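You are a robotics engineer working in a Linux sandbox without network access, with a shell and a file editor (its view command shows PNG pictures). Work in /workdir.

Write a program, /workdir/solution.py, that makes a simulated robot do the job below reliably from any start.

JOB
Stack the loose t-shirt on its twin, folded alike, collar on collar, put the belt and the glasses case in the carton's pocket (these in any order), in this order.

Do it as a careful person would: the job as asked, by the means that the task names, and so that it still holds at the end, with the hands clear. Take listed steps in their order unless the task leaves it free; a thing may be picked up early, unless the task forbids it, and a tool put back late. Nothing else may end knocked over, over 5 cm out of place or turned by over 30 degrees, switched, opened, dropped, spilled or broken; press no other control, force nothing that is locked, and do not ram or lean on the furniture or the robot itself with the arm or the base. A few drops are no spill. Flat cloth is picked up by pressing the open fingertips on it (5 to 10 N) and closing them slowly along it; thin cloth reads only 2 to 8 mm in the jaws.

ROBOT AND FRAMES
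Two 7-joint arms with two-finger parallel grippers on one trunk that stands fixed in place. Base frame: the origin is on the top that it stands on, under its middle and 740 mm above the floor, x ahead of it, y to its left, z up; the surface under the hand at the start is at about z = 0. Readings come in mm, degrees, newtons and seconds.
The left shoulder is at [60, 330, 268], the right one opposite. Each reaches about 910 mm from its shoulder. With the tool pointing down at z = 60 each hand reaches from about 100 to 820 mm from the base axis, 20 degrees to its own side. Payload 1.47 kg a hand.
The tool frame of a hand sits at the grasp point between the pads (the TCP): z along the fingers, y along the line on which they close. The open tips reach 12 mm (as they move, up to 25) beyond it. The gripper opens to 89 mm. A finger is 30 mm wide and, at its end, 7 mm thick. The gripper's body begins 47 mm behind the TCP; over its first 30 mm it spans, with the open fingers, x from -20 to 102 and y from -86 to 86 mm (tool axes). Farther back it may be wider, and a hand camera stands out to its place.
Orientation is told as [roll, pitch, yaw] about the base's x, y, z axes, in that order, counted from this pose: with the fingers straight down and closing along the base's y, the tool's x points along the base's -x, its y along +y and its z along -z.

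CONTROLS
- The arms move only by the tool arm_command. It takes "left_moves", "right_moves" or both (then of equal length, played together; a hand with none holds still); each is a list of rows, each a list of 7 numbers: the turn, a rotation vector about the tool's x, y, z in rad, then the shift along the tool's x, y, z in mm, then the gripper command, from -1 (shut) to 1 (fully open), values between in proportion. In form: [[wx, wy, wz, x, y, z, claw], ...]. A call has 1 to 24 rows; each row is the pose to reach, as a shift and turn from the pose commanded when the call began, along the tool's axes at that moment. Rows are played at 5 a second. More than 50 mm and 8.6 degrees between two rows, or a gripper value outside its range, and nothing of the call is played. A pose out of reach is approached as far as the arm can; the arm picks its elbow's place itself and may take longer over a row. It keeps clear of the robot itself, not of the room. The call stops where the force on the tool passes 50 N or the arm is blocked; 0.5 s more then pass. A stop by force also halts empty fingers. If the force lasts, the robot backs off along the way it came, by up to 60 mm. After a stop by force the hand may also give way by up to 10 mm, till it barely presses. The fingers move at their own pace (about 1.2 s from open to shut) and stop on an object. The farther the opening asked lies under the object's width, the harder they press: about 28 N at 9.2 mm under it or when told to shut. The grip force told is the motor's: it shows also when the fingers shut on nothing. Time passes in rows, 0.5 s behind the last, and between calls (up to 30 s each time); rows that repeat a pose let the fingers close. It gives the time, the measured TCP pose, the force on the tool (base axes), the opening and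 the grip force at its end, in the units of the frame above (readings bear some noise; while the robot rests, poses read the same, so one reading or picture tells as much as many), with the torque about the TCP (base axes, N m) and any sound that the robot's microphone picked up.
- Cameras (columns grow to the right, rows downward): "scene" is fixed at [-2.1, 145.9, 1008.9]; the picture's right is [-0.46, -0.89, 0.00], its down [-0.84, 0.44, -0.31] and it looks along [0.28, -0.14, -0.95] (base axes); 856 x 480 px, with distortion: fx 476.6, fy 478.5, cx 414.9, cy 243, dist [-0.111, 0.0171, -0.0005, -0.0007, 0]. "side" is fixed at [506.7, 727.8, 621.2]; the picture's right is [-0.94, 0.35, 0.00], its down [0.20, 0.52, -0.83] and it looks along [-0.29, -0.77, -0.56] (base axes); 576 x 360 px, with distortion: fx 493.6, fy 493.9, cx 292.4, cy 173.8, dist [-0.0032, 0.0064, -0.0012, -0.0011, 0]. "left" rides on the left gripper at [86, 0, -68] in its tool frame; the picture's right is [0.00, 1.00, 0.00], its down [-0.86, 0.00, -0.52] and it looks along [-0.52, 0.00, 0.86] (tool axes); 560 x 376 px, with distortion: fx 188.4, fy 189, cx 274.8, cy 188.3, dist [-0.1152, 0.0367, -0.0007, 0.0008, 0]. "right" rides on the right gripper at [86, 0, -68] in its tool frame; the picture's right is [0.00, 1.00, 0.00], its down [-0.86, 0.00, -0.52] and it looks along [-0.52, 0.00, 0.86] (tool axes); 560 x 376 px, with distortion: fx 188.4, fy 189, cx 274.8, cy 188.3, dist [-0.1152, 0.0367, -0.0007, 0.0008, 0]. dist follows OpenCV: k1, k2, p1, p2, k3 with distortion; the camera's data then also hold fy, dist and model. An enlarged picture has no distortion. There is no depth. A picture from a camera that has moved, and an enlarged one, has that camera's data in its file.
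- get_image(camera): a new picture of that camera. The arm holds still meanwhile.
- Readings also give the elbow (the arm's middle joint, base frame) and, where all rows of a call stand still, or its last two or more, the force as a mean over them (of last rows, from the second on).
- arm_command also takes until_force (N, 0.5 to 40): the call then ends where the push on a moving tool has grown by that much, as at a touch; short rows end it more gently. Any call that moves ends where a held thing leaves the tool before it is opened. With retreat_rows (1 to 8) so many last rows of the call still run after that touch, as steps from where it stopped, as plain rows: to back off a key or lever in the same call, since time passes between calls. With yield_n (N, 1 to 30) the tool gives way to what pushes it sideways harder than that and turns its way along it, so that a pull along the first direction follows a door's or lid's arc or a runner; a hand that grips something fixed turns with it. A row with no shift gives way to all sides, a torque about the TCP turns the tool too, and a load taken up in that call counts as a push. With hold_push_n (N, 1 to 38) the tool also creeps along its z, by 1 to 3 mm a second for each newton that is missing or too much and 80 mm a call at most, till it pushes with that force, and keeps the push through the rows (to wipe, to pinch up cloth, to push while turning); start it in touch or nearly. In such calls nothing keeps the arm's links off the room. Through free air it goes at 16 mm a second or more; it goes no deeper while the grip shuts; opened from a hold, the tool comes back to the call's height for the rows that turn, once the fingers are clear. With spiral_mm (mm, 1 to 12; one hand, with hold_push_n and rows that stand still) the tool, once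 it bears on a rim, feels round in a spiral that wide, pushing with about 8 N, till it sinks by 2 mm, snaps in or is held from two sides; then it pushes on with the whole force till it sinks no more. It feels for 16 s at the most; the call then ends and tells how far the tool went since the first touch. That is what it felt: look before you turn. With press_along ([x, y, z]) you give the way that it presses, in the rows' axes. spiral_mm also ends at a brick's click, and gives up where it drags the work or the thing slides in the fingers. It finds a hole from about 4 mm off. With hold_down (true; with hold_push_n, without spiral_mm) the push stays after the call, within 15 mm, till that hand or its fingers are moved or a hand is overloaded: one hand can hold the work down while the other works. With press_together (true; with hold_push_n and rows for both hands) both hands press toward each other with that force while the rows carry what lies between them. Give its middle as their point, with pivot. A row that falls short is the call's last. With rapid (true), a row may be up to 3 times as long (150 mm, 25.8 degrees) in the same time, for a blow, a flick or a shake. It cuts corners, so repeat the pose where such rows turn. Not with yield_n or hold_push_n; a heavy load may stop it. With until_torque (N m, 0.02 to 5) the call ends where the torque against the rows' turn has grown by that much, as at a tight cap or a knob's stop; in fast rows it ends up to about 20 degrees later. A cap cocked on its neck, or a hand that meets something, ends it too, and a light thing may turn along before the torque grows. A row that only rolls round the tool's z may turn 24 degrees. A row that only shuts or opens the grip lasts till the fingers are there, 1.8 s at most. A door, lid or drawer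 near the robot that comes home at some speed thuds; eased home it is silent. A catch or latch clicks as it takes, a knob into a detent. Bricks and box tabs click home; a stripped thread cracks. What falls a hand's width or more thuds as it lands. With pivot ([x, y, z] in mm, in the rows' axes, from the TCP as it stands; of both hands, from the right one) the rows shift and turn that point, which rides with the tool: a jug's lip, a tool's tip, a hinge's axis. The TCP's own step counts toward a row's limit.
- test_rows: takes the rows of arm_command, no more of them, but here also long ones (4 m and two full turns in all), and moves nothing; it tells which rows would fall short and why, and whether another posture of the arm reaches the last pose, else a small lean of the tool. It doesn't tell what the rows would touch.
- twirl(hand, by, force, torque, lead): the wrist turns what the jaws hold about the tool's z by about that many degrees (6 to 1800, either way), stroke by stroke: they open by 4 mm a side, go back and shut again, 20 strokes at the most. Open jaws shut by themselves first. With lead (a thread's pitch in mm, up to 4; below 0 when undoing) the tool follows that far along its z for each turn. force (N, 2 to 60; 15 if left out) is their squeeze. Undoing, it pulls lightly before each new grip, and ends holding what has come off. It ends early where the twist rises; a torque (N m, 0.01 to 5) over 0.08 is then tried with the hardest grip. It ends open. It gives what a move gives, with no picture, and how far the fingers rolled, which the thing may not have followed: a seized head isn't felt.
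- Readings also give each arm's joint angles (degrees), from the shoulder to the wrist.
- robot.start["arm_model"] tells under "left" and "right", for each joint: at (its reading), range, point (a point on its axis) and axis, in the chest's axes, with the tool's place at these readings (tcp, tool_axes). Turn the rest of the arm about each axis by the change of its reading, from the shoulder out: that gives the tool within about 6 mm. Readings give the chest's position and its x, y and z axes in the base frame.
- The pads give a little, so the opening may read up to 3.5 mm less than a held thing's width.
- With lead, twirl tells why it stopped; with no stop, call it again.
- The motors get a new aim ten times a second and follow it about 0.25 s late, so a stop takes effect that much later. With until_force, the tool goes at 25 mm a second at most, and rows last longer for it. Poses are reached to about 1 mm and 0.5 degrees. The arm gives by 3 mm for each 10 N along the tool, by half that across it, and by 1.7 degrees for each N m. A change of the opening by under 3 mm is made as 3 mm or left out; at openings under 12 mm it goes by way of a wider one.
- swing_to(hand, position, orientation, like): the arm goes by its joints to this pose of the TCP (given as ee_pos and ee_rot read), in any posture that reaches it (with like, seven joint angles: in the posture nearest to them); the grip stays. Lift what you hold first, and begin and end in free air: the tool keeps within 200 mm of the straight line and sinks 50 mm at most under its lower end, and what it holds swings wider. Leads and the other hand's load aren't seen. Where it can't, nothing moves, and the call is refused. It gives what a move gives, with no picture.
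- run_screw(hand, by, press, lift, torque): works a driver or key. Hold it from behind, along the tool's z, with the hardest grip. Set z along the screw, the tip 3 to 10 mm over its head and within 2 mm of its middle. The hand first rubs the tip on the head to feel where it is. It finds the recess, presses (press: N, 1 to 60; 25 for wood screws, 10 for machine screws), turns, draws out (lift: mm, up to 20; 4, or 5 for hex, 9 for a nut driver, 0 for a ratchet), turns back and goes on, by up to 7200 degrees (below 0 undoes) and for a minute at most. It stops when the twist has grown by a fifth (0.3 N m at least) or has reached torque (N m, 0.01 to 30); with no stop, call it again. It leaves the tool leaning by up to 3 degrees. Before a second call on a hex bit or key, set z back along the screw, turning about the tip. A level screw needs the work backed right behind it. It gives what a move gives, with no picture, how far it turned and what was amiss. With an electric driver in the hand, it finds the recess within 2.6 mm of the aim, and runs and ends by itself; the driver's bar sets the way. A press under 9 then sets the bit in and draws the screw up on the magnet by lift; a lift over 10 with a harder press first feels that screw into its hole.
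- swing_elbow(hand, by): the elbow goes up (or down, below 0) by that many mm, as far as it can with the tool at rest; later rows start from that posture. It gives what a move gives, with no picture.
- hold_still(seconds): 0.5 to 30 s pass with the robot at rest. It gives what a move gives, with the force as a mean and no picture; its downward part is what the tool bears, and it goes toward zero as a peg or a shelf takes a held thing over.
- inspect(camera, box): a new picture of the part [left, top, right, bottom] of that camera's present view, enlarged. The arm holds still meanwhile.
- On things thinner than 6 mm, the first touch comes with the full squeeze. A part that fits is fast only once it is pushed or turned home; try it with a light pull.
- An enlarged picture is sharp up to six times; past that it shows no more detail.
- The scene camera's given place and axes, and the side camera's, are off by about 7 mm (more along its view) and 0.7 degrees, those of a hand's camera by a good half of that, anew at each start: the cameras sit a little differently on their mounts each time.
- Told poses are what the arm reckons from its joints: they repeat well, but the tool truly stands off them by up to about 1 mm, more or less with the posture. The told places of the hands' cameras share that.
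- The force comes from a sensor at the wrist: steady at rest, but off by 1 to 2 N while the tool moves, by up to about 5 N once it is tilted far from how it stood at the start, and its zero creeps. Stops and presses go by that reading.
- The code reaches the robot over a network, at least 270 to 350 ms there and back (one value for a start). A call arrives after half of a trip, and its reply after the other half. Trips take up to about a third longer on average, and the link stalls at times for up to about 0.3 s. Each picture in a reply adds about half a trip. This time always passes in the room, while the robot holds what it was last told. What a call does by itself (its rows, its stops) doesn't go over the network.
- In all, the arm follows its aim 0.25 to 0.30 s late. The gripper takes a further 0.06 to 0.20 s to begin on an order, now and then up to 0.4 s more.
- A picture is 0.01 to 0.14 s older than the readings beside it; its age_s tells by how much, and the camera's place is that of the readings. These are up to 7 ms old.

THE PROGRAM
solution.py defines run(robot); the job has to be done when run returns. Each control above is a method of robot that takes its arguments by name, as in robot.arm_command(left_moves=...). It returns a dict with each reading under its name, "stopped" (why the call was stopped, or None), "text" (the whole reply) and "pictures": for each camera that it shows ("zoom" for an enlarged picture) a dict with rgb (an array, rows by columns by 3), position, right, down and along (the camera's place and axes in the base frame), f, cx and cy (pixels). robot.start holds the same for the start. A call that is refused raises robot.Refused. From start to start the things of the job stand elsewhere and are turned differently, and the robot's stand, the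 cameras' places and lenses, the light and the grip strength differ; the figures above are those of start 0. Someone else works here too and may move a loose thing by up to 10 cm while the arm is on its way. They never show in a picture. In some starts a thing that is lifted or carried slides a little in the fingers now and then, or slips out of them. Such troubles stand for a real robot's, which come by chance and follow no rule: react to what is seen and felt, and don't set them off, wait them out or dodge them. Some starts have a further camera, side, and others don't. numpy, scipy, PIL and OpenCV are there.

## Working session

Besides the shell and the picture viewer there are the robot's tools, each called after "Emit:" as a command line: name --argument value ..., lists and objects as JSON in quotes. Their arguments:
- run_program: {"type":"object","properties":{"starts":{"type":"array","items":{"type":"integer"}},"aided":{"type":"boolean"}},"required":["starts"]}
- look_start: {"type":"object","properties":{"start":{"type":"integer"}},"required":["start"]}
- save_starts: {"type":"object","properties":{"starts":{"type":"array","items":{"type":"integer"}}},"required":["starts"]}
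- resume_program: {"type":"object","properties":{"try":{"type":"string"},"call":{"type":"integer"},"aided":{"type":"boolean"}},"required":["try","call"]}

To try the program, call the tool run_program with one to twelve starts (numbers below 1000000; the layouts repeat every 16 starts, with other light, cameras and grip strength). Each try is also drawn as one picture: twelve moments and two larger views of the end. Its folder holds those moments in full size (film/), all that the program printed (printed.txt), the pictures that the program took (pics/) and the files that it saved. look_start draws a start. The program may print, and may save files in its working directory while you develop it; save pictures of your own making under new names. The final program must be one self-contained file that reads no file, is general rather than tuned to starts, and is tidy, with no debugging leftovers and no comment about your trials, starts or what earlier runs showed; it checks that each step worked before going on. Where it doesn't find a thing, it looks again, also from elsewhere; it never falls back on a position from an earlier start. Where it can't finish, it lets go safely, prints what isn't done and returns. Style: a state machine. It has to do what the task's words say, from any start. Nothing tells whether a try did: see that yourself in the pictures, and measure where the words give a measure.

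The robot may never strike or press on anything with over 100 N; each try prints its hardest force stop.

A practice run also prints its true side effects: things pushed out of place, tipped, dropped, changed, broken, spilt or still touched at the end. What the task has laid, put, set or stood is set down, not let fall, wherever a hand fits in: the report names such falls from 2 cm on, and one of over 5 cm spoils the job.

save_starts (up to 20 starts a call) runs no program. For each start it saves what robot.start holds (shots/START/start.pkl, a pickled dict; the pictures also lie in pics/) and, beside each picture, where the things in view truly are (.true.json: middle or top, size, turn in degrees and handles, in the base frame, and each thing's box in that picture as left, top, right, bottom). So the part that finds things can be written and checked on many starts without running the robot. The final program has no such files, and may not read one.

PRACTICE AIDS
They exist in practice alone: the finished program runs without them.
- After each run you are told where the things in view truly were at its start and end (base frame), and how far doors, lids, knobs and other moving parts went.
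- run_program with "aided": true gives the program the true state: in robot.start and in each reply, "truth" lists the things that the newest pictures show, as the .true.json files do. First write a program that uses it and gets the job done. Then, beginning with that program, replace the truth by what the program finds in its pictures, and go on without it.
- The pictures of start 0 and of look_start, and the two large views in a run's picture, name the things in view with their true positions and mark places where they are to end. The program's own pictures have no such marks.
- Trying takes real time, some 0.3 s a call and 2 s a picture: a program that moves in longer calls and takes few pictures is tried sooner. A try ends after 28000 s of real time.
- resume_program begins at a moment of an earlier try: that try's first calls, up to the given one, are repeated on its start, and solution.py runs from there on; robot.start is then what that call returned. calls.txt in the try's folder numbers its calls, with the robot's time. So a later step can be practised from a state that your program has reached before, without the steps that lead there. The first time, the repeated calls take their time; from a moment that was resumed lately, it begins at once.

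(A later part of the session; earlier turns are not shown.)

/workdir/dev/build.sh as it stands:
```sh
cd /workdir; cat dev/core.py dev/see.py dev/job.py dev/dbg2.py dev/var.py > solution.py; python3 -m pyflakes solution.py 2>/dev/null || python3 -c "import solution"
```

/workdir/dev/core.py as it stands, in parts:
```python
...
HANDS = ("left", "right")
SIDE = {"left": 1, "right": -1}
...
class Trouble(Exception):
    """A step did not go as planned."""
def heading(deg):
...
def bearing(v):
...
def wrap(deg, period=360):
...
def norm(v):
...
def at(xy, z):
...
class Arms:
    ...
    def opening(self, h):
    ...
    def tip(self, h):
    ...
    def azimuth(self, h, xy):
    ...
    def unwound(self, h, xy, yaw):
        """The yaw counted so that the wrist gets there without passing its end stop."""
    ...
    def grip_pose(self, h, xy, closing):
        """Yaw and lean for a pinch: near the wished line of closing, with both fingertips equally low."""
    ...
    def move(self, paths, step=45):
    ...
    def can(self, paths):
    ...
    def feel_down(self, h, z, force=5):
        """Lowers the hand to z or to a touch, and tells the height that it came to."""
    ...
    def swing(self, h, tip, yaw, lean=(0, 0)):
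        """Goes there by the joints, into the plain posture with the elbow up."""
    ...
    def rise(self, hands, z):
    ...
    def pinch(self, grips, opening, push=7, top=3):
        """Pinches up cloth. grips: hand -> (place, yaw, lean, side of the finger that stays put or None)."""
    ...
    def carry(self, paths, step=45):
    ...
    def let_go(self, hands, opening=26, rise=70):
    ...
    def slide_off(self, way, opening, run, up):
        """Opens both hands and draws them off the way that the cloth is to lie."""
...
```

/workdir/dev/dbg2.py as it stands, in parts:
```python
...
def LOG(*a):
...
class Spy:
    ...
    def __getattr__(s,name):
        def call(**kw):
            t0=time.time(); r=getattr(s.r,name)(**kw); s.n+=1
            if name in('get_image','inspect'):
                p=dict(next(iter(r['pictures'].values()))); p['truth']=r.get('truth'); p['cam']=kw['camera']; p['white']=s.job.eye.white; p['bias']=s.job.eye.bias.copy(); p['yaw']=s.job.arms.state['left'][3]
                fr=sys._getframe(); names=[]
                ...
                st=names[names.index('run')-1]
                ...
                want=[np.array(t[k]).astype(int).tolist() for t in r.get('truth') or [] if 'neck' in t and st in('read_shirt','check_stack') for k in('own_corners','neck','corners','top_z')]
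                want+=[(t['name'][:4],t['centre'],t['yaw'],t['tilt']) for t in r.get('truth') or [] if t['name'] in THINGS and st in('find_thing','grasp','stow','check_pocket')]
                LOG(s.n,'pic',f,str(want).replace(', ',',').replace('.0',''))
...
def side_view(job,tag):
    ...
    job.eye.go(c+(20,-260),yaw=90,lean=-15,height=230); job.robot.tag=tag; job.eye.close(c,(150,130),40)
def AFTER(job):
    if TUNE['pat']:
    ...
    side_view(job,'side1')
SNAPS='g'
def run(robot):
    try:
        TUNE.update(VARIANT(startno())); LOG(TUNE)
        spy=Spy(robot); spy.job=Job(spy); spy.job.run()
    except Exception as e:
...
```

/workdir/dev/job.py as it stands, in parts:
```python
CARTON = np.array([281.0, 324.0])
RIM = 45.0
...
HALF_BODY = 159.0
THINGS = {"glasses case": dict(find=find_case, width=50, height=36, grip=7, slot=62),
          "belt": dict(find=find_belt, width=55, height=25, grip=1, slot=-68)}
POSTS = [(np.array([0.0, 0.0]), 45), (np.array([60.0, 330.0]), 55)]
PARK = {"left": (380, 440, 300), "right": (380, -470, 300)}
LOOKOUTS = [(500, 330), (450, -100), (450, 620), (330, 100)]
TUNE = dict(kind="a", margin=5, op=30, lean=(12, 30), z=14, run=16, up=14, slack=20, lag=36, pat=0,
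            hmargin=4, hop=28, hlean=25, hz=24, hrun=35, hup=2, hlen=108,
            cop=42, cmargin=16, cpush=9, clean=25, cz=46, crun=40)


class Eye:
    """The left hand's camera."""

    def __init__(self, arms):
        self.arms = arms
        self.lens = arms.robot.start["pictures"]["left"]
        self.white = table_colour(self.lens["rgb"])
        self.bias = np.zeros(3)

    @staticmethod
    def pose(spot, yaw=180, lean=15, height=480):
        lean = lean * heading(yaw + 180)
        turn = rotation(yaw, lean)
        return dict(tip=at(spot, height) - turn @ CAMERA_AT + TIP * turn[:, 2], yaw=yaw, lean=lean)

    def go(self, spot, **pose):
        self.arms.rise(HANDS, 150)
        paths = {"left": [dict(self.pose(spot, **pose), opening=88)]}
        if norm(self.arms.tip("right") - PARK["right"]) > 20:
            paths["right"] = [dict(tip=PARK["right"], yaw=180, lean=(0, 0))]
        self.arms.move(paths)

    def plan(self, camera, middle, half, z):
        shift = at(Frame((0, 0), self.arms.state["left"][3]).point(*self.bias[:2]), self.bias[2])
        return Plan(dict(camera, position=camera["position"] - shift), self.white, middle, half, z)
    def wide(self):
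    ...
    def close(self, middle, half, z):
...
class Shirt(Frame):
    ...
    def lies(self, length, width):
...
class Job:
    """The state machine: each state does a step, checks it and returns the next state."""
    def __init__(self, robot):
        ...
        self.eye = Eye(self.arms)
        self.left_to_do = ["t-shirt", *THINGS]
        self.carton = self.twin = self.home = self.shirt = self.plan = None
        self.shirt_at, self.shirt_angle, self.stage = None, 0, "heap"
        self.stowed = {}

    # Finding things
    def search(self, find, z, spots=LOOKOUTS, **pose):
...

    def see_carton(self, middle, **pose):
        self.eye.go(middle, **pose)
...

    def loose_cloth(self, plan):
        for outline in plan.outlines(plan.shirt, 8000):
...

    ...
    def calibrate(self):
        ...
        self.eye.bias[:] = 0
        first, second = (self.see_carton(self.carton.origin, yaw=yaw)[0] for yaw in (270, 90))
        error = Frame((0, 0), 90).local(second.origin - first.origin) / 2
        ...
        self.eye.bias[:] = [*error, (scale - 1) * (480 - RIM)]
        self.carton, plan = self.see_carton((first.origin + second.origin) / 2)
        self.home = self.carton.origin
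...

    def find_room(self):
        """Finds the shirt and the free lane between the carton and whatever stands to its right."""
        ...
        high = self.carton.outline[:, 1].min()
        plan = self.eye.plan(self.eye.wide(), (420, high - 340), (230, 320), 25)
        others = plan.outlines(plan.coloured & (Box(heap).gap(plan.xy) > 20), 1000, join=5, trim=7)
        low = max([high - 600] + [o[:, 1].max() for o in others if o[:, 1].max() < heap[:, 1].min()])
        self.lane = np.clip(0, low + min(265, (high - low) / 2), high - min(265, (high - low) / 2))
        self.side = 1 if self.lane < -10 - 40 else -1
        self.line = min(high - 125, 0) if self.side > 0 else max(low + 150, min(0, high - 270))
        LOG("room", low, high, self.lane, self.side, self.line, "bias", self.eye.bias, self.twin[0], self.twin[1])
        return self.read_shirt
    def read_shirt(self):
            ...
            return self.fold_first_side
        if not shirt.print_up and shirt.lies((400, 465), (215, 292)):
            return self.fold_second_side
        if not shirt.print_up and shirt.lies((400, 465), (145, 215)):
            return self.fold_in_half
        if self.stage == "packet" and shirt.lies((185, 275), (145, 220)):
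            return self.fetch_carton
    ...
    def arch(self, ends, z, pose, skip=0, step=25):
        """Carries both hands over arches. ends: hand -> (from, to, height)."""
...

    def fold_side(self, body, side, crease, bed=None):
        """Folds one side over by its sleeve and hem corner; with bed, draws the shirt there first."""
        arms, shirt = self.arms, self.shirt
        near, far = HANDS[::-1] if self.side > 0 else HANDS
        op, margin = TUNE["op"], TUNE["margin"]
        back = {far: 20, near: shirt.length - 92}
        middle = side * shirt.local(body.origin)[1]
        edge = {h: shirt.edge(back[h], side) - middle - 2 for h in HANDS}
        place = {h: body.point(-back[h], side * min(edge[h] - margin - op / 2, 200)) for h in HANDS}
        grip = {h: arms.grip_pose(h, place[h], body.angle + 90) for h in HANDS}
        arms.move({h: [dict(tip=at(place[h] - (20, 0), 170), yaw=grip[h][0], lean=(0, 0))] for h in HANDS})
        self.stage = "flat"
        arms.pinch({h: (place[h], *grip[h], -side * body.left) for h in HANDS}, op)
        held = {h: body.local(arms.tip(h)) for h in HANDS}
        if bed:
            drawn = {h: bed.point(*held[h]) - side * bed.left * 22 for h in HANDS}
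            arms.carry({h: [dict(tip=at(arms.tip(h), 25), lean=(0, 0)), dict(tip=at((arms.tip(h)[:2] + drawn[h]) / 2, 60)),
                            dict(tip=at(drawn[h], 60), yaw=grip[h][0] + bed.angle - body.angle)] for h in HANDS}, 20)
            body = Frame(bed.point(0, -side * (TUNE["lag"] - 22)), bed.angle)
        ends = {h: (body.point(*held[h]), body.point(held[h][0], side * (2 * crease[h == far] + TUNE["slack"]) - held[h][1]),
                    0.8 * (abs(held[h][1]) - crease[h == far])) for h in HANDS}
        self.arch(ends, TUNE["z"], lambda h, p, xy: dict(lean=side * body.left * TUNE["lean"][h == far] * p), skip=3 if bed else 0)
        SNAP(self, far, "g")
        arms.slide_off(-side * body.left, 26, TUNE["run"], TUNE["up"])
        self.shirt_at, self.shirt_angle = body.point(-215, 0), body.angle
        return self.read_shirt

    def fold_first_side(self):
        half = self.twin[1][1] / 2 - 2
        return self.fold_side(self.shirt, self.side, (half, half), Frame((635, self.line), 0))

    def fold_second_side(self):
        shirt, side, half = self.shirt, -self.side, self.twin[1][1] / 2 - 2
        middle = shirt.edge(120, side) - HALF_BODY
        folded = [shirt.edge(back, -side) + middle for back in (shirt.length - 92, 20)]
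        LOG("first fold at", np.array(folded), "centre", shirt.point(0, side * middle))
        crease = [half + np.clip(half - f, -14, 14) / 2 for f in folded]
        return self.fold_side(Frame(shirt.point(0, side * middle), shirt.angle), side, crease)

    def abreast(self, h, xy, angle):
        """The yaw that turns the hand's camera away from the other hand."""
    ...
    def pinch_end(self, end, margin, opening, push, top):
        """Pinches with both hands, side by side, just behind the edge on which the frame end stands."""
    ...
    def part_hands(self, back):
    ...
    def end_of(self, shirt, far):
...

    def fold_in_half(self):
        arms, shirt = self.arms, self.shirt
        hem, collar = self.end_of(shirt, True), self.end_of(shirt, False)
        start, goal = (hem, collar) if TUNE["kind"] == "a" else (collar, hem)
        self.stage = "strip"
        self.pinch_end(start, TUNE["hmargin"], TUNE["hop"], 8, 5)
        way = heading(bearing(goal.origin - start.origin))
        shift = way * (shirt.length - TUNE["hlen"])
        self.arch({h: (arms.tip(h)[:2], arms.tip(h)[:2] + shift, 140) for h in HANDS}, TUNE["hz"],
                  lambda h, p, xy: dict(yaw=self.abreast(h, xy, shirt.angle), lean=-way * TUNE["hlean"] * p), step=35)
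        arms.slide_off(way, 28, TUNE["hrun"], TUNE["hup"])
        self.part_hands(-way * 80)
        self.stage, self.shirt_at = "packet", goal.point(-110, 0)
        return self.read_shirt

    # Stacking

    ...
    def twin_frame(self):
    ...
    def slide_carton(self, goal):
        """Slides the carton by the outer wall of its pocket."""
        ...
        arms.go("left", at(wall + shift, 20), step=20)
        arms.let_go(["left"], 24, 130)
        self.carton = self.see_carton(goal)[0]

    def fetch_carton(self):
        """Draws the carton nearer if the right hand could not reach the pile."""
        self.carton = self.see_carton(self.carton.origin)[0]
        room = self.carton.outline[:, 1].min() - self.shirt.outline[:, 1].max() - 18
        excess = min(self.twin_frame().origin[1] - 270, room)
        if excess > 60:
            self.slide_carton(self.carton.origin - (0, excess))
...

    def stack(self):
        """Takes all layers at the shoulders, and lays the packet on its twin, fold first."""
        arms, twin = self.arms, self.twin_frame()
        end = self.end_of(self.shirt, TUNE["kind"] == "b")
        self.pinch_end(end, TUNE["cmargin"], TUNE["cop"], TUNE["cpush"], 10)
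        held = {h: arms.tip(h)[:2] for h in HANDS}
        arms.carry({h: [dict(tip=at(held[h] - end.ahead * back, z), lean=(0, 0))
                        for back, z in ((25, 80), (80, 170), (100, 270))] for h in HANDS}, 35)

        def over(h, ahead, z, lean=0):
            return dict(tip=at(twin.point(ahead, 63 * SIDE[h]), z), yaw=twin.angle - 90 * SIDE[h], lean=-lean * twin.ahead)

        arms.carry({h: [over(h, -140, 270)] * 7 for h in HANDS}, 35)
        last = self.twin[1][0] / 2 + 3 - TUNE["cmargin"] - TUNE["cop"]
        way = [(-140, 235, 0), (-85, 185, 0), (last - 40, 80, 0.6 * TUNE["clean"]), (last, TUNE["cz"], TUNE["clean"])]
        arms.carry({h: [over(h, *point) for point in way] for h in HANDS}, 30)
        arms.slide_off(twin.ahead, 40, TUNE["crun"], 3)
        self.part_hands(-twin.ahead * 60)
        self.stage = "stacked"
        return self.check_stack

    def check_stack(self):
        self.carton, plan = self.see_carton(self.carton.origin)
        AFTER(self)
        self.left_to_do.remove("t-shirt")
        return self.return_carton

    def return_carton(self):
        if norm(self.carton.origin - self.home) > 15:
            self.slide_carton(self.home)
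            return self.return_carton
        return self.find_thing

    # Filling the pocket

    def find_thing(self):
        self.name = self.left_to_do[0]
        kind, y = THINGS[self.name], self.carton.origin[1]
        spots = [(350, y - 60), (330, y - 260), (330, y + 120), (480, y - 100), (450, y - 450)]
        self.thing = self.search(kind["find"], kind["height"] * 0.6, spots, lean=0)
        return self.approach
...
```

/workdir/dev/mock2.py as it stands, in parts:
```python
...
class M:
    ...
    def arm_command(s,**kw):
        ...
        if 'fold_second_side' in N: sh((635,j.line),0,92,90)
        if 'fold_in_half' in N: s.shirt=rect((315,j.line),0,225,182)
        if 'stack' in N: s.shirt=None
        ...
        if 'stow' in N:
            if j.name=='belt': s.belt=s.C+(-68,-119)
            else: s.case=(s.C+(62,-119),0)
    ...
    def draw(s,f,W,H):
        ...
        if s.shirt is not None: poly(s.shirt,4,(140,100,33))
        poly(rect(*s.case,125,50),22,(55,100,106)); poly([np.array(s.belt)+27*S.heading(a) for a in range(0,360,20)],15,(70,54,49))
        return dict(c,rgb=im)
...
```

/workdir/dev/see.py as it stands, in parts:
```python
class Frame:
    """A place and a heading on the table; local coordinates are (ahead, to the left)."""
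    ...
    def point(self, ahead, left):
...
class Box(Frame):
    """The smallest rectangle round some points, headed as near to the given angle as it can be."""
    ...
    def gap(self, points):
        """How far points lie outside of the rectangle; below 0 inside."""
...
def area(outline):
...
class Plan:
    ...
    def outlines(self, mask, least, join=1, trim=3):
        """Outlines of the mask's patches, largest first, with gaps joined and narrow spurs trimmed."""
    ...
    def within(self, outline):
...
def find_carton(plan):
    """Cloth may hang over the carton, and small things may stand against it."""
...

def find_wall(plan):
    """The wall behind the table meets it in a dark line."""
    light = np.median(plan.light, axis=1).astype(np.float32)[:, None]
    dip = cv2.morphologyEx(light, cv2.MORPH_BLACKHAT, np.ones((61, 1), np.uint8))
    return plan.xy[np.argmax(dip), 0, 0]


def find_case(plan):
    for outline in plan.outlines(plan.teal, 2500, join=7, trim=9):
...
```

```bash
cd /workdir && python3 - <<'E'
s=open('dev/see.py').read()
a=s.index("def find_wall"); b=s.index("def find_case")
s=s[:a]+'''def find_wall(plan):
    """The wall behind the table meets it in a dark line."""
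    light = np.percentile(plan.light, 70, axis=1).astype(np.float32)[:, None]
    dip = cv2.morphologyEx(light, cv2.MORPH_BLACKHAT, np.ones((61, 1), np.uint8))
    return plan.xy[np.argmax(dip), 0, 0] - 10


'''+s[b:]
open('dev/see.py','w').write(s)

j=open('dev/job.py').read()
def sub(start,end,new):
    global j
    a=j.index(start); b=j.index(end,a) if end else len(j)
    j=j[:a]+new+j[b:]
sub("THINGS = {","class Eye",'''POSTS = [(np.array([0.0, 0.0]), 45), (np.array([60.0, 330.0]), 55)]
PARK = {"left": (380, 440, 300), "right": (380, -470, 300)}
LOOKOUTS = [(500, 330), (450, -100), (450, 620), (330, 100)]
TUNE = dict(margin=8, op=34, back=20, sleeve=92, near=85, far=89, tension=0, run=42, hlen=96, hmargin=15, hop=40,
            cop=54, cmargin=8, cpush=12, pat=8)


class Case:
    """Too wide for the fingers to follow into the pocket: held high near one end, it lands on the other end."""
    name, find = "glasses case", staticmethod(find_case)
    length, width, height = 125, 50, 36
    grip, off_middle, dip, release = 16.5, 35, 12, 38
    slot, pocket_yaw = 58, 180

    @staticmethod
    def holds(seen):
        return [(seen.angle + turn, end * tilt) for turn in (0, 180) for end in (1, -1) for tilt in (12, 20, 28)]


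class Belt:
    """Held across its middle, with the fingers in line with the pocket."""
    name, find = "belt", staticmethod(find_belt)
    length, width, height = 55, 55, 25
    grip, off_middle, dip, release = 5, 0, 0, 8
    slot, pocket_yaw = -70, 90

    @staticmethod
    def holds(seen):
        return [(yaw, tilt) for yaw in range(0, 360, 30) for tilt in (0, 9, 18)]


''')
j=j.replace('''self.left_to_do = ["t-shirt", *THINGS]''','''self.stacked, self.stowed = False, {}''').replace("        self.stowed = {}\n","")
sub("    def see_carton","    def loose_cloth",'''    def see_carton(self, **pose):
        """Looks at the carton closely, and for it if it is not where it was."""
        for _ in range(2):
            self.eye.go(self.carton.origin, **pose)
            self.plan = self.eye.close(self.carton.origin, (215, 235), RIM)
            carton = find_carton(self.plan)
            if carton is not None:
                self.carton = carton
                return carton
            self.carton = self.search(find_carton, RIM)
        raise Trouble("the carton is not seen whole")

''')
sub("        first, second = (","        error =",'''        first, second = self.see_carton(yaw=270), self.see_carton(yaw=90)
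''')
sub("        self.carton, plan = self.see_carton((first","    def find_room",'''        self.home = self.see_carton().origin
        twins = [o for o in self.plan.outlines(self.plan.shirt, 25000) if self.carton.gap(o).max() < 0]
        if not twins:
            raise Trouble("no folded shirt in the carton")
        twin = Box(self.home + (twins[0] - self.home) * (480 - 20) / (480 - RIM))
        self.twin = self.carton.local(twin.origin), twin.size
        self.sail = self.carton.local(self.plan.xy[self.plan.sail & self.plan.within(twins[0])].mean(0))
        return self.find_room

''')
j=j.replace('''        plan = self.eye.plan(self.eye.wide(), (420, high - 340), (230, 320), 25)
''','''        self.eye.go((480, high - 270), lean=25)
        picture = self.eye.wide()
        self.arms.wall = find_wall(self.eye.plan(picture, (730, high - 270), (120, 250), 0))
        plan = self.eye.plan(picture, (420, high - 340), (230, 320), 25)
''')
j=j.replace("self.side = 1 if self.lane < -10 - 40 else -1","self.side = 1 if self.lane < -50 else -1")
j=j.replace("max(low + 150, min(0, high - 270))","max(low + 150, min(15, high - 270))")
j=j.replace('LOG("room", low,','LOG("room", self.arms.wall, low,')
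j=j.replace("shirt.lies((400, 465), (215, 292))","shirt.lies((400, 465), (228, 292))").replace("shirt.lies((400, 465), (145, 215))","shirt.lies((400, 465), (145, 228))")
j=j.replace('''if self.stage == "packet" and shirt.lies((185, 275), (145, 220)):''','''if self.stage == "packet" and shirt.print_up and shirt.lies((175, 260), (145, 228)):''')
sub("    def fold_side","    def abreast",'''    def fold_side(self, body, side, crease, bed=None):
        """Folds one side over by its sleeve and its hem; with bed, draws the shirt there first."""
        arms, shirt = self.arms, self.shirt
        near, far = HANDS[::-1] if self.side > 0 else HANDS
        op = TUNE["op"]
        back = {far: TUNE["back"], near: shirt.length - TUNE["sleeve"]}
        crease = dict(zip((near, far), crease))
        middle = side * shirt.local(body.origin)[1]
        edge = {h: shirt.edge(back[h], side) - middle - 2 for h in HANDS}
        place = {h: body.point(-back[h], side * min(edge[h] + TUNE["margin"] - op / 2, 200)) for h in HANDS}
        grip = {h: arms.grip_pose(h, place[h], body.angle + 90) for h in HANDS}
        arms.move({h: [dict(tip=at(place[h] - (20, 0), 170), yaw=grip[h][0], lean=(0, 0))] for h in HANDS})
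        self.stage = "flat"
        arms.pinch({h: (place[h], *grip[h], -side * body.left) for h in HANDS}, op)
        held = {h: body.local(arms.tip(h)) for h in HANDS}
        if bed:
            drawn = {h: bed.point(*held[h]) - side * bed.left * 22 for h in HANDS}
            arms.carry({h: [dict(tip=at(arms.tip(h), 25), lean=(0, 0)),
                            dict(tip=at((arms.tip(h)[:2] + drawn[h]) / 2, 60)),
                            dict(tip=at(drawn[h], 60), yaw=grip[h][0] + bed.angle - body.angle)] for h in HANDS}, 20)
            body = Frame(bed.point(0, -side * 14), bed.angle)
        taut = {far: TUNE["tension"] / 2, near: -TUNE["tension"] / 2}
        ends = {h: (body.point(*held[h]), body.point(held[h][0] + taut[h], side * (2 * crease[h] + 20) - held[h][1]),
                    0.8 * (abs(held[h][1]) - crease[h])) for h in HANDS}
        self.arch(ends, 12, lambda h, p, xy: dict(lean=(0, 0)), skip=3 if bed else 0)
        self.shirt_at, self.shirt_angle = body.point(-215, 0), body.angle
        arms.slide_off(-side * body.left, 26, TUNE["run"], 0)
        return self.read_shirt

    def fold_first_side(self):
        bed = Frame((min(620, self.arms.wall - 70), self.line), 0)
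        return self.fold_side(self.shirt, self.side, (TUNE["near"], TUNE["far"]), bed)

    def fold_second_side(self):
        shirt, side = self.shirt, -self.side
        middle = shirt.edge(120, side) - HALF_BODY
        folded = [shirt.edge(back, -side) + middle for back in (shirt.length - 92, shirt.length / 2, 20)]
        LOG("first fold at", np.array(folded), "centre", shirt.point(0, side * middle))
        more = np.clip(TUNE["near"] + 2 - folded[1], -10, 10) / 2
        return self.fold_side(Frame(shirt.point(0, side * middle), shirt.angle), side, (TUNE["near"] + more, TUNE["far"] + 6 + more))

''')
sub("    def fold_in_half","    # Stacking",'''    def fold_in_half(self):
        """Carries the shoulders over to the hem."""
        arms, shirt = self.arms, self.shirt
        hem, collar = self.end_of(shirt, True), self.end_of(shirt, False)
        self.stage = "strip"
        self.pinch_end(collar, TUNE["hmargin"], TUNE["hop"], 8, 5)
        way = heading(bearing(hem.origin - collar.origin))
        shift = way * (shirt.length - TUNE["hlen"])
        self.arch({h: (arms.tip(h)[:2], arms.tip(h)[:2] + shift, 140) for h in HANDS}, 24,
                  lambda h, p, xy: dict(yaw=self.abreast(h, xy, shirt.angle), lean=-way * 25 * p), step=35)
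        self.stage, self.shirt_at, self.hem = "packet", hem.point(-110, 0), hem
        arms.slide_off(way, 28, 35, 2)
        self.part_hands(-way * 80)
        return self.read_shirt

''')
sub("        arms.let_go([\"left\"], 24, 130)","    def fetch_carton",'''        self.carton.origin = goal
        arms.let_go(["left"], 24, 130)
        self.see_carton()

''')
j=j.replace("self.carton = self.see_carton(self.carton.origin)[0]","self.see_carton()")
j=j.replace("if excess > 60:","if excess > 35:")
sub("    def stack(","\x00" and None,'''    def stack(self):
        """Takes all layers at the shoulders, and lays the packet on its twin, fold first."""
        arms, twin = self.arms, self.twin_frame()
        end = self.end_of(self.shirt, True)
        beyond = max(self.hem.local(end.origin)[0] + 4, 0)
        LOG("beyond hem", self.hem.local(end.origin))
        end = Frame(end.point(-min(beyond, 12), 0), end.angle)
        self.pinch_end(end, TUNE["cmargin"], TUNE["cop"], TUNE["cpush"], 10)
        held = {h: arms.tip(h)[:2] for h in HANDS}
        arms.carry({h: [dict(tip=at(held[h] - end.ahead * back, z), lean=(0, 0))
                        for back, z in ((25, 80), (80, 170), (100, 270))] for h in HANDS}, 35)

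        def over(h, ahead, z, lean=0):
            return dict(tip=at(twin.point(ahead, 63 * SIDE[h]), z), yaw=twin.angle - 90 * SIDE[h],
                        lean=-lean * twin.ahead)

        arms.carry({h: [over(h, -140, 270)] * 7 for h in HANDS}, 35)
        last = self.twin[1][0] / 2 - 5 - TUNE["cmargin"] - TUNE["cop"] - min(beyond, 12)
        way = [(-140, 235, 0), (-85, 185, 0), (last - 40, 80, 15), (last, 46, 25)]
        arms.carry({h: [over(h, *point) for point in way] for h in HANDS}, 30)
        self.stage = "stacked"
        arms.slide_off(twin.ahead, 40, 40, 3)
        self.part_hands(-twin.ahead * 60)
        return self.check_stack

    def check_stack(self):
        self.see_carton()
        plan, twin = self.plan, self.twin_frame()
        outline = plan.outlines(plan.shirt, 20000)[0]
        local = twin.local(outline)
        over = np.array([local.max(0), -local.min(0)]) - self.twin[1] / 2
        sail = plan.xy[plan.sail & plan.within(outline)]
        LOG("stack over", over, "sail", self.carton.local(sail.mean(0)) - self.sail if len(sail) else None, len(sail), area(outline) / np.prod(np.ptp(local, axis=0)))
        if self.stage == "stacked":
            return self.pat
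        AFTER(self)
        self.stacked = True
        return self.return_carton

    def pat(self):
        """Pats the pile flat, from the collar to the fold."""
        arms, twin = self.arms, self.twin_frame()
        self.stage = "patted"
        arms.go("left", at(twin.point(55, 0), 110), yaw=twin.angle + 180, lean=(0, 0))
        for ahead in (55, 20, -15, -50, -82):
            arms.go("left", at(twin.point(ahead, 0), 80))
            arms.go("left", at(twin.point(ahead, 0), 45))
            arms.feel_down("left", 10, TUNE["pat"])
            arms.rise(["left"], 80)
        return self.check_stack

    def return_carton(self):
        if norm(self.carton.origin - self.home) > 15:
            self.slide_carton(self.home)
            return self.return_carton
        return self.find_thing

    # Filling the pocket

    def find_thing(self):
        self.arms.inner = 118
        self.kind = next(kind for kind in (Case, Belt) if kind not in self.stowed)
        y = self.carton.origin[1]
        spots = [(350, y - 60), (330, y - 260), (330, y + 120), (480, y - 100), (450, y - 450)]
        self.thing = self.search(self.kind.find, 0.6 * self.kind.height, spots, lean=0)
        return self.approach

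    def holding(self, middle, yaw, height, dip=0):
        """The hand's pose that puts the thing there, so high above the table."""
        end = np.sign(self.tilt)
        return dict(tip=at(middle - end * self.kind.off_middle * heading(yaw), self.kind.grip + height), yaw=yaw,
                    lean=(self.tilt - end * dip) * heading(yaw))

    def awkwardness(self, hold):
        """How badly a hold suits: for its lean, its turn and what stands round the thing."""
        yaw, tilt = hold
        hand = Frame(self.thing.origin - np.sign(tilt) * self.kind.off_middle * heading(yaw), yaw)
        body = np.array([hand.point(a - 1.5 * tilt, b) for a in (-20, 20) for b in (-86, 0, 86)]
                        + [hand.point(-102 - 1.5 * tilt, b) for b in (-22, 22)])
        fingers = np.array([hand.point(a, b) for a in (-15, 15) for b in (-52, 52)])
        room = min(*(np.linalg.norm(body - post, axis=1).min() - radius for post, radius in POSTS),
                   self.carton.gap(fingers).min() + 10, 25)
        lean = self.arms.lean("left", at(hand.origin, 10), yaw, tilt * hand.ahead)
        turn = abs(wrap(yaw - self.arms.azimuth("left", hand.origin) - 180))
        return abs(tilt) / 2 + turn / 15 - room + 20 * norm(lean - tilt * hand.ahead)

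    def slot(self):
        """The middle of the longer free stretch of the pocket."""
        for other, place in self.stowed.items():
            end = -1 if place > 0 else 1
            return (place + end * other.length / 2 + end * (CARTON[0] / 2 - 5)) / 2
        return self.kind.slot

    def way_to_pocket(self, yaw):
        """Round the arm's base and along the pocket, as low as the rim and the pile allow."""
        arms, pocket = self.arms, self.pocket()
        base, slot = arms.shoulder["left"][:2], pocket.point(self.slot(), 0)
        gate = pocket.point(-CARTON[0] / 2 - 30, 0)
        yaws = arms.unwound("left", self.thing.origin, yaw), arms.unwound("left", slot, pocket.angle + self.kind.pocket_yaw)
        ends = [(norm(p - base), bearing(p - base), turn) for p, turn in zip((self.thing.origin, gate), yaws)]
        way = [(base + radius * heading(azimuth), turn) for radius, azimuth, turn in np.linspace(*ends, 6)]
        pile = Box([self.twin_frame().point(*(self.twin[1] / 2 * (a, b))) for a in (-1, 1) for b in (-1, 1)])
        near_pile = any(pile.gap(p) < self.kind.length / 2 + 20 for p, _ in way[:-1])
        return [self.holding(p, turn, 90 if near_pile else 60) for p, turn in way] + [self.holding(slot, yaws[1], 60)]

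    def approach(self):
        """Finds a hold that the arm can keep all the way, and goes over the thing."""
        arms, xy = self.arms, self.thing.origin
        arms.swing("left", (340, 320, 280), 180)
        for yaw, self.tilt in sorted(self.kind.holds(self.thing), key=self.awkwardness)[:8]:
            outside = arms.shoulder["left"][:2] + 260 * heading(arms.azimuth("left", xy))
            hover = [self.holding(outside, yaw, 170), dict(self.holding(xy, yaw, 100), opening=88)]
            LOG("try", yaw, self.tilt, self.awkwardness((yaw, self.tilt)))
            if arms.can({"left": hover + [self.holding(xy, yaw, 0)] + self.way_to_pocket(yaw)}):
                arms.move({"left": hover})
                return self.grasp
        raise Trouble("the %s is out of reach" % self.kind.name)

    def grasp(self):
        arms, kind = self.arms, self.kind
        seen = kind.find(self.eye.close(self.thing.origin, (130, 130), 0.6 * kind.height))
        if seen is None or norm(seen.origin - self.thing.origin) > 20:
            return self.find_thing
        LOG("hover", seen.origin, seen.angle, seen.size, seen.origin - self.thing.origin)
        self.thing, yaw = seen, arms.state["left"][3]
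        if kind is Case:
            yaw += wrap(seen.angle - yaw, 180)
        arms.move({"left": [dict(self.holding(seen.origin, yaw, 40), opening=kind.width + 24)]})
        if arms.feel_down("left", kind.grip) > kind.grip + 5:
            raise Trouble("the fingers met something on the way down")
        arms.go("left", opening=0)
        self.check_grip()
        return self.stow

    def check_grip(self):
        if not 0.6 * self.kind.width < self.arms.opening("left") < self.kind.width + 9:
            raise Trouble("the %s is not in the fingers" % self.kind.name)

    def stow(self):
        arms, kind = self.arms, self.kind
        way = self.way_to_pocket(arms.state["left"][3])
        for leg in way[:1], way[1:-1], way[-1:]:
            arms.move({"left": leg}, 25)
            self.check_grip()
        arms.move({"left": [self.holding(self.pocket().point(self.slot(), 0), way[-1]["yaw"], 60, kind.dip)]})
        z = arms.feel_down("left", kind.release - 2, 4)
        LOG("set down at", z - kind.release)
        if z > kind.release + 18:
            arms.move({"left": way[::-1]}, 25)
            raise Trouble("the %s does not go into the pocket" % kind.name)
        arms.let_go(["left"], arms.opening("left") + 7, 150)
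        return self.check_pocket

    def check_pocket(self):
        self.see_carton()
        self.stowed = {}
        for kind in (Case, Belt):
            seen = kind.find(self.plan)
            if seen is not None:
                along, across = self.pocket().local(seen.origin)
                LOG(kind.name, along, across, seen.size, seen.angle)
                if abs(along) < (CARTON[0] - kind.length) / 2 + 5 and abs(across) < 22:
                    self.stowed[kind] = along
        return self.finish if len(self.stowed) == 2 else self.find_thing

    def finish(self):
        self.clear_hands()

    # Trouble

    def clear_hands(self):
        """Sets down whatever is held, lets go and takes both hands out of the way."""
        arms = self.arms
        for h in HANDS:
            if arms.state[h][6] < 1:
                with suppress(Trouble, self.robot.Refused):
                    if arms.opening(h) > 0.9:
                        arms.feel_down(h, 8)
                    arms.let_go([h], min(arms.opening(h) + 8, 88) if arms.opening(h) > 20 else 36, 60)
        for h in HANDS + HANDS[:1]:
            with suppress(Trouble, self.robot.Refused):
                arms.rise([h], 170)
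                if norm(arms.tip(h) - PARK[h]) > 20:
                    arms.swing(h, PARK[h], 180)

    def recover(self):
        self.clear_hands()
        if self.twin is None:
            return self.survey
        if self.stacked:
            return self.check_pocket
        return self.check_stack if self.stage in ("stacked", "patted") else self.read_shirt

    def run(self):
        state, troubles = self.survey, 0
        for _ in range(60):
            LOG("==", state.__name__)
            try:
                state = state()
            except (Trouble, self.robot.Refused) as trouble:
                print("%s: %s" % (state.__name__, trouble))
                LOG("TROUBLE", trouble)
                troubles += 1
                state = self.recover() if troubles < 4 else None
            if state is None:
                break
''')
open('dev/job.py','w').write(j)
d=open('dev/dbg2.py').read()
d=d.replace("t['name'] in THINGS","t['name'] in ('belt','glasses case')")
a=d.index("def AFTER"); b=d.index("SNAPS='g'")
d=d[:a]+"def AFTER(job): side_view(job,'side1')\n"+d[b:]
d=d.replace("spy.job=Job(spy); spy.job.run()","spy.job=J=Job(spy)\n        if TUNE.get('things'):\n            def skip(): J.stacked=True; return J.find_thing\n            J.read_shirt=skip\n        J.run()")
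open('dev/dbg2.py','w').write(d)
E
cat > dev/var.py <<'E'
def VARIANT(n):
    return dict(things=1)
E
sed -i "s/j.name=='belt'/j.kind.name=='belt'/; s/s.shirt=rect((315,j.line),0,225,182)/s.shirt=rect((535,j.line),0,200,182); s.sail=(500,j.line)/; s/        poly(rect(\*s.case/        poly(rect(s.C+(-20,42),0,30,30),20,(170,45,30)); s.shirt is not None and hasattr(s,'sail') and poly(rect(s.sail,0,30,30),20,(170,45,30))\n        poly(rect(*s.case/" dev/mock2.py
sh dev/build.sh; python3 dev/mock2.py 2; python3 dev/mock2.py 8
```

```text
survey calibrate find_room skip find_thing approach grasp stow check_pocket find_thing approach grasp stow check_pocket finish 76
room 600.0 -469.0 68.0 -197.0 1 -57.0 bias [-0.2, -0.3, 0.0] [0.5, 41.8] [220.0, 182.9]
== finish
50 swing t=67 l[380,440,325] F[0,-1,0] o88.0 j[-93,-18,32,113,10,83,117] 

survey calibrate find_room skip find_thing approach grasp stow check_pocket find_thing approach grasp stow check_pocket finish 76
room 600.0 -168.0 368.0 97.0 -1 15 bias [0.0, -0.2, 0.4] [-0.5, 41.8] [218.9, 182.9]
== finish
50 swing t=69 l[380,440,325] F[0,-1,0] o88.0 j[-86,-15,-3,123,-1,72,92] 
/workdir/dev/mock2.py:52: RuntimeWarning: invalid value encountered in cast
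  def poly(P,z,col): cv2.fillPoly(im,[(S.project(c,[S.at(p,z) for p in P])*16).astype(np.int32)],col,shift=4)
/workdir/dev/mock2.py:52: RuntimeWarning: invalid value encountered in cast
  def poly(P,z,col): cv2.fillPoly(im,[(S.project(c,[S.at(p,z) for p in P])*16).astype(np.int32)],col,shift=4)
```

```bash
cd /workdir && python3 - <<'E'
s=open('dev/see.py').read()
s=s.replace("    return plan.xy[np.argmax(dip), 0, 0] - 10\n","    return plan.xy[np.argmax(dip), 0, 0] - 10 if dip.max() > 0.04 else plan.xy[-1, 0, 0]\n")
open('dev/see.py','w').write(s)
E
sh dev/build.sh; python3 dev/mock2.py 2 2>/dev/null | head -2
```

```text
survey calibrate find_room skip find_thing approach grasp stow check_pocket find_thing approach grasp stow check_pocket finish 76
room 850.0 -469.0 68.0 -197.0 1 -57.0 bias [-0.2, -0.3, 0.0] [0.5, 41.8] [220.0, 182.9]
```

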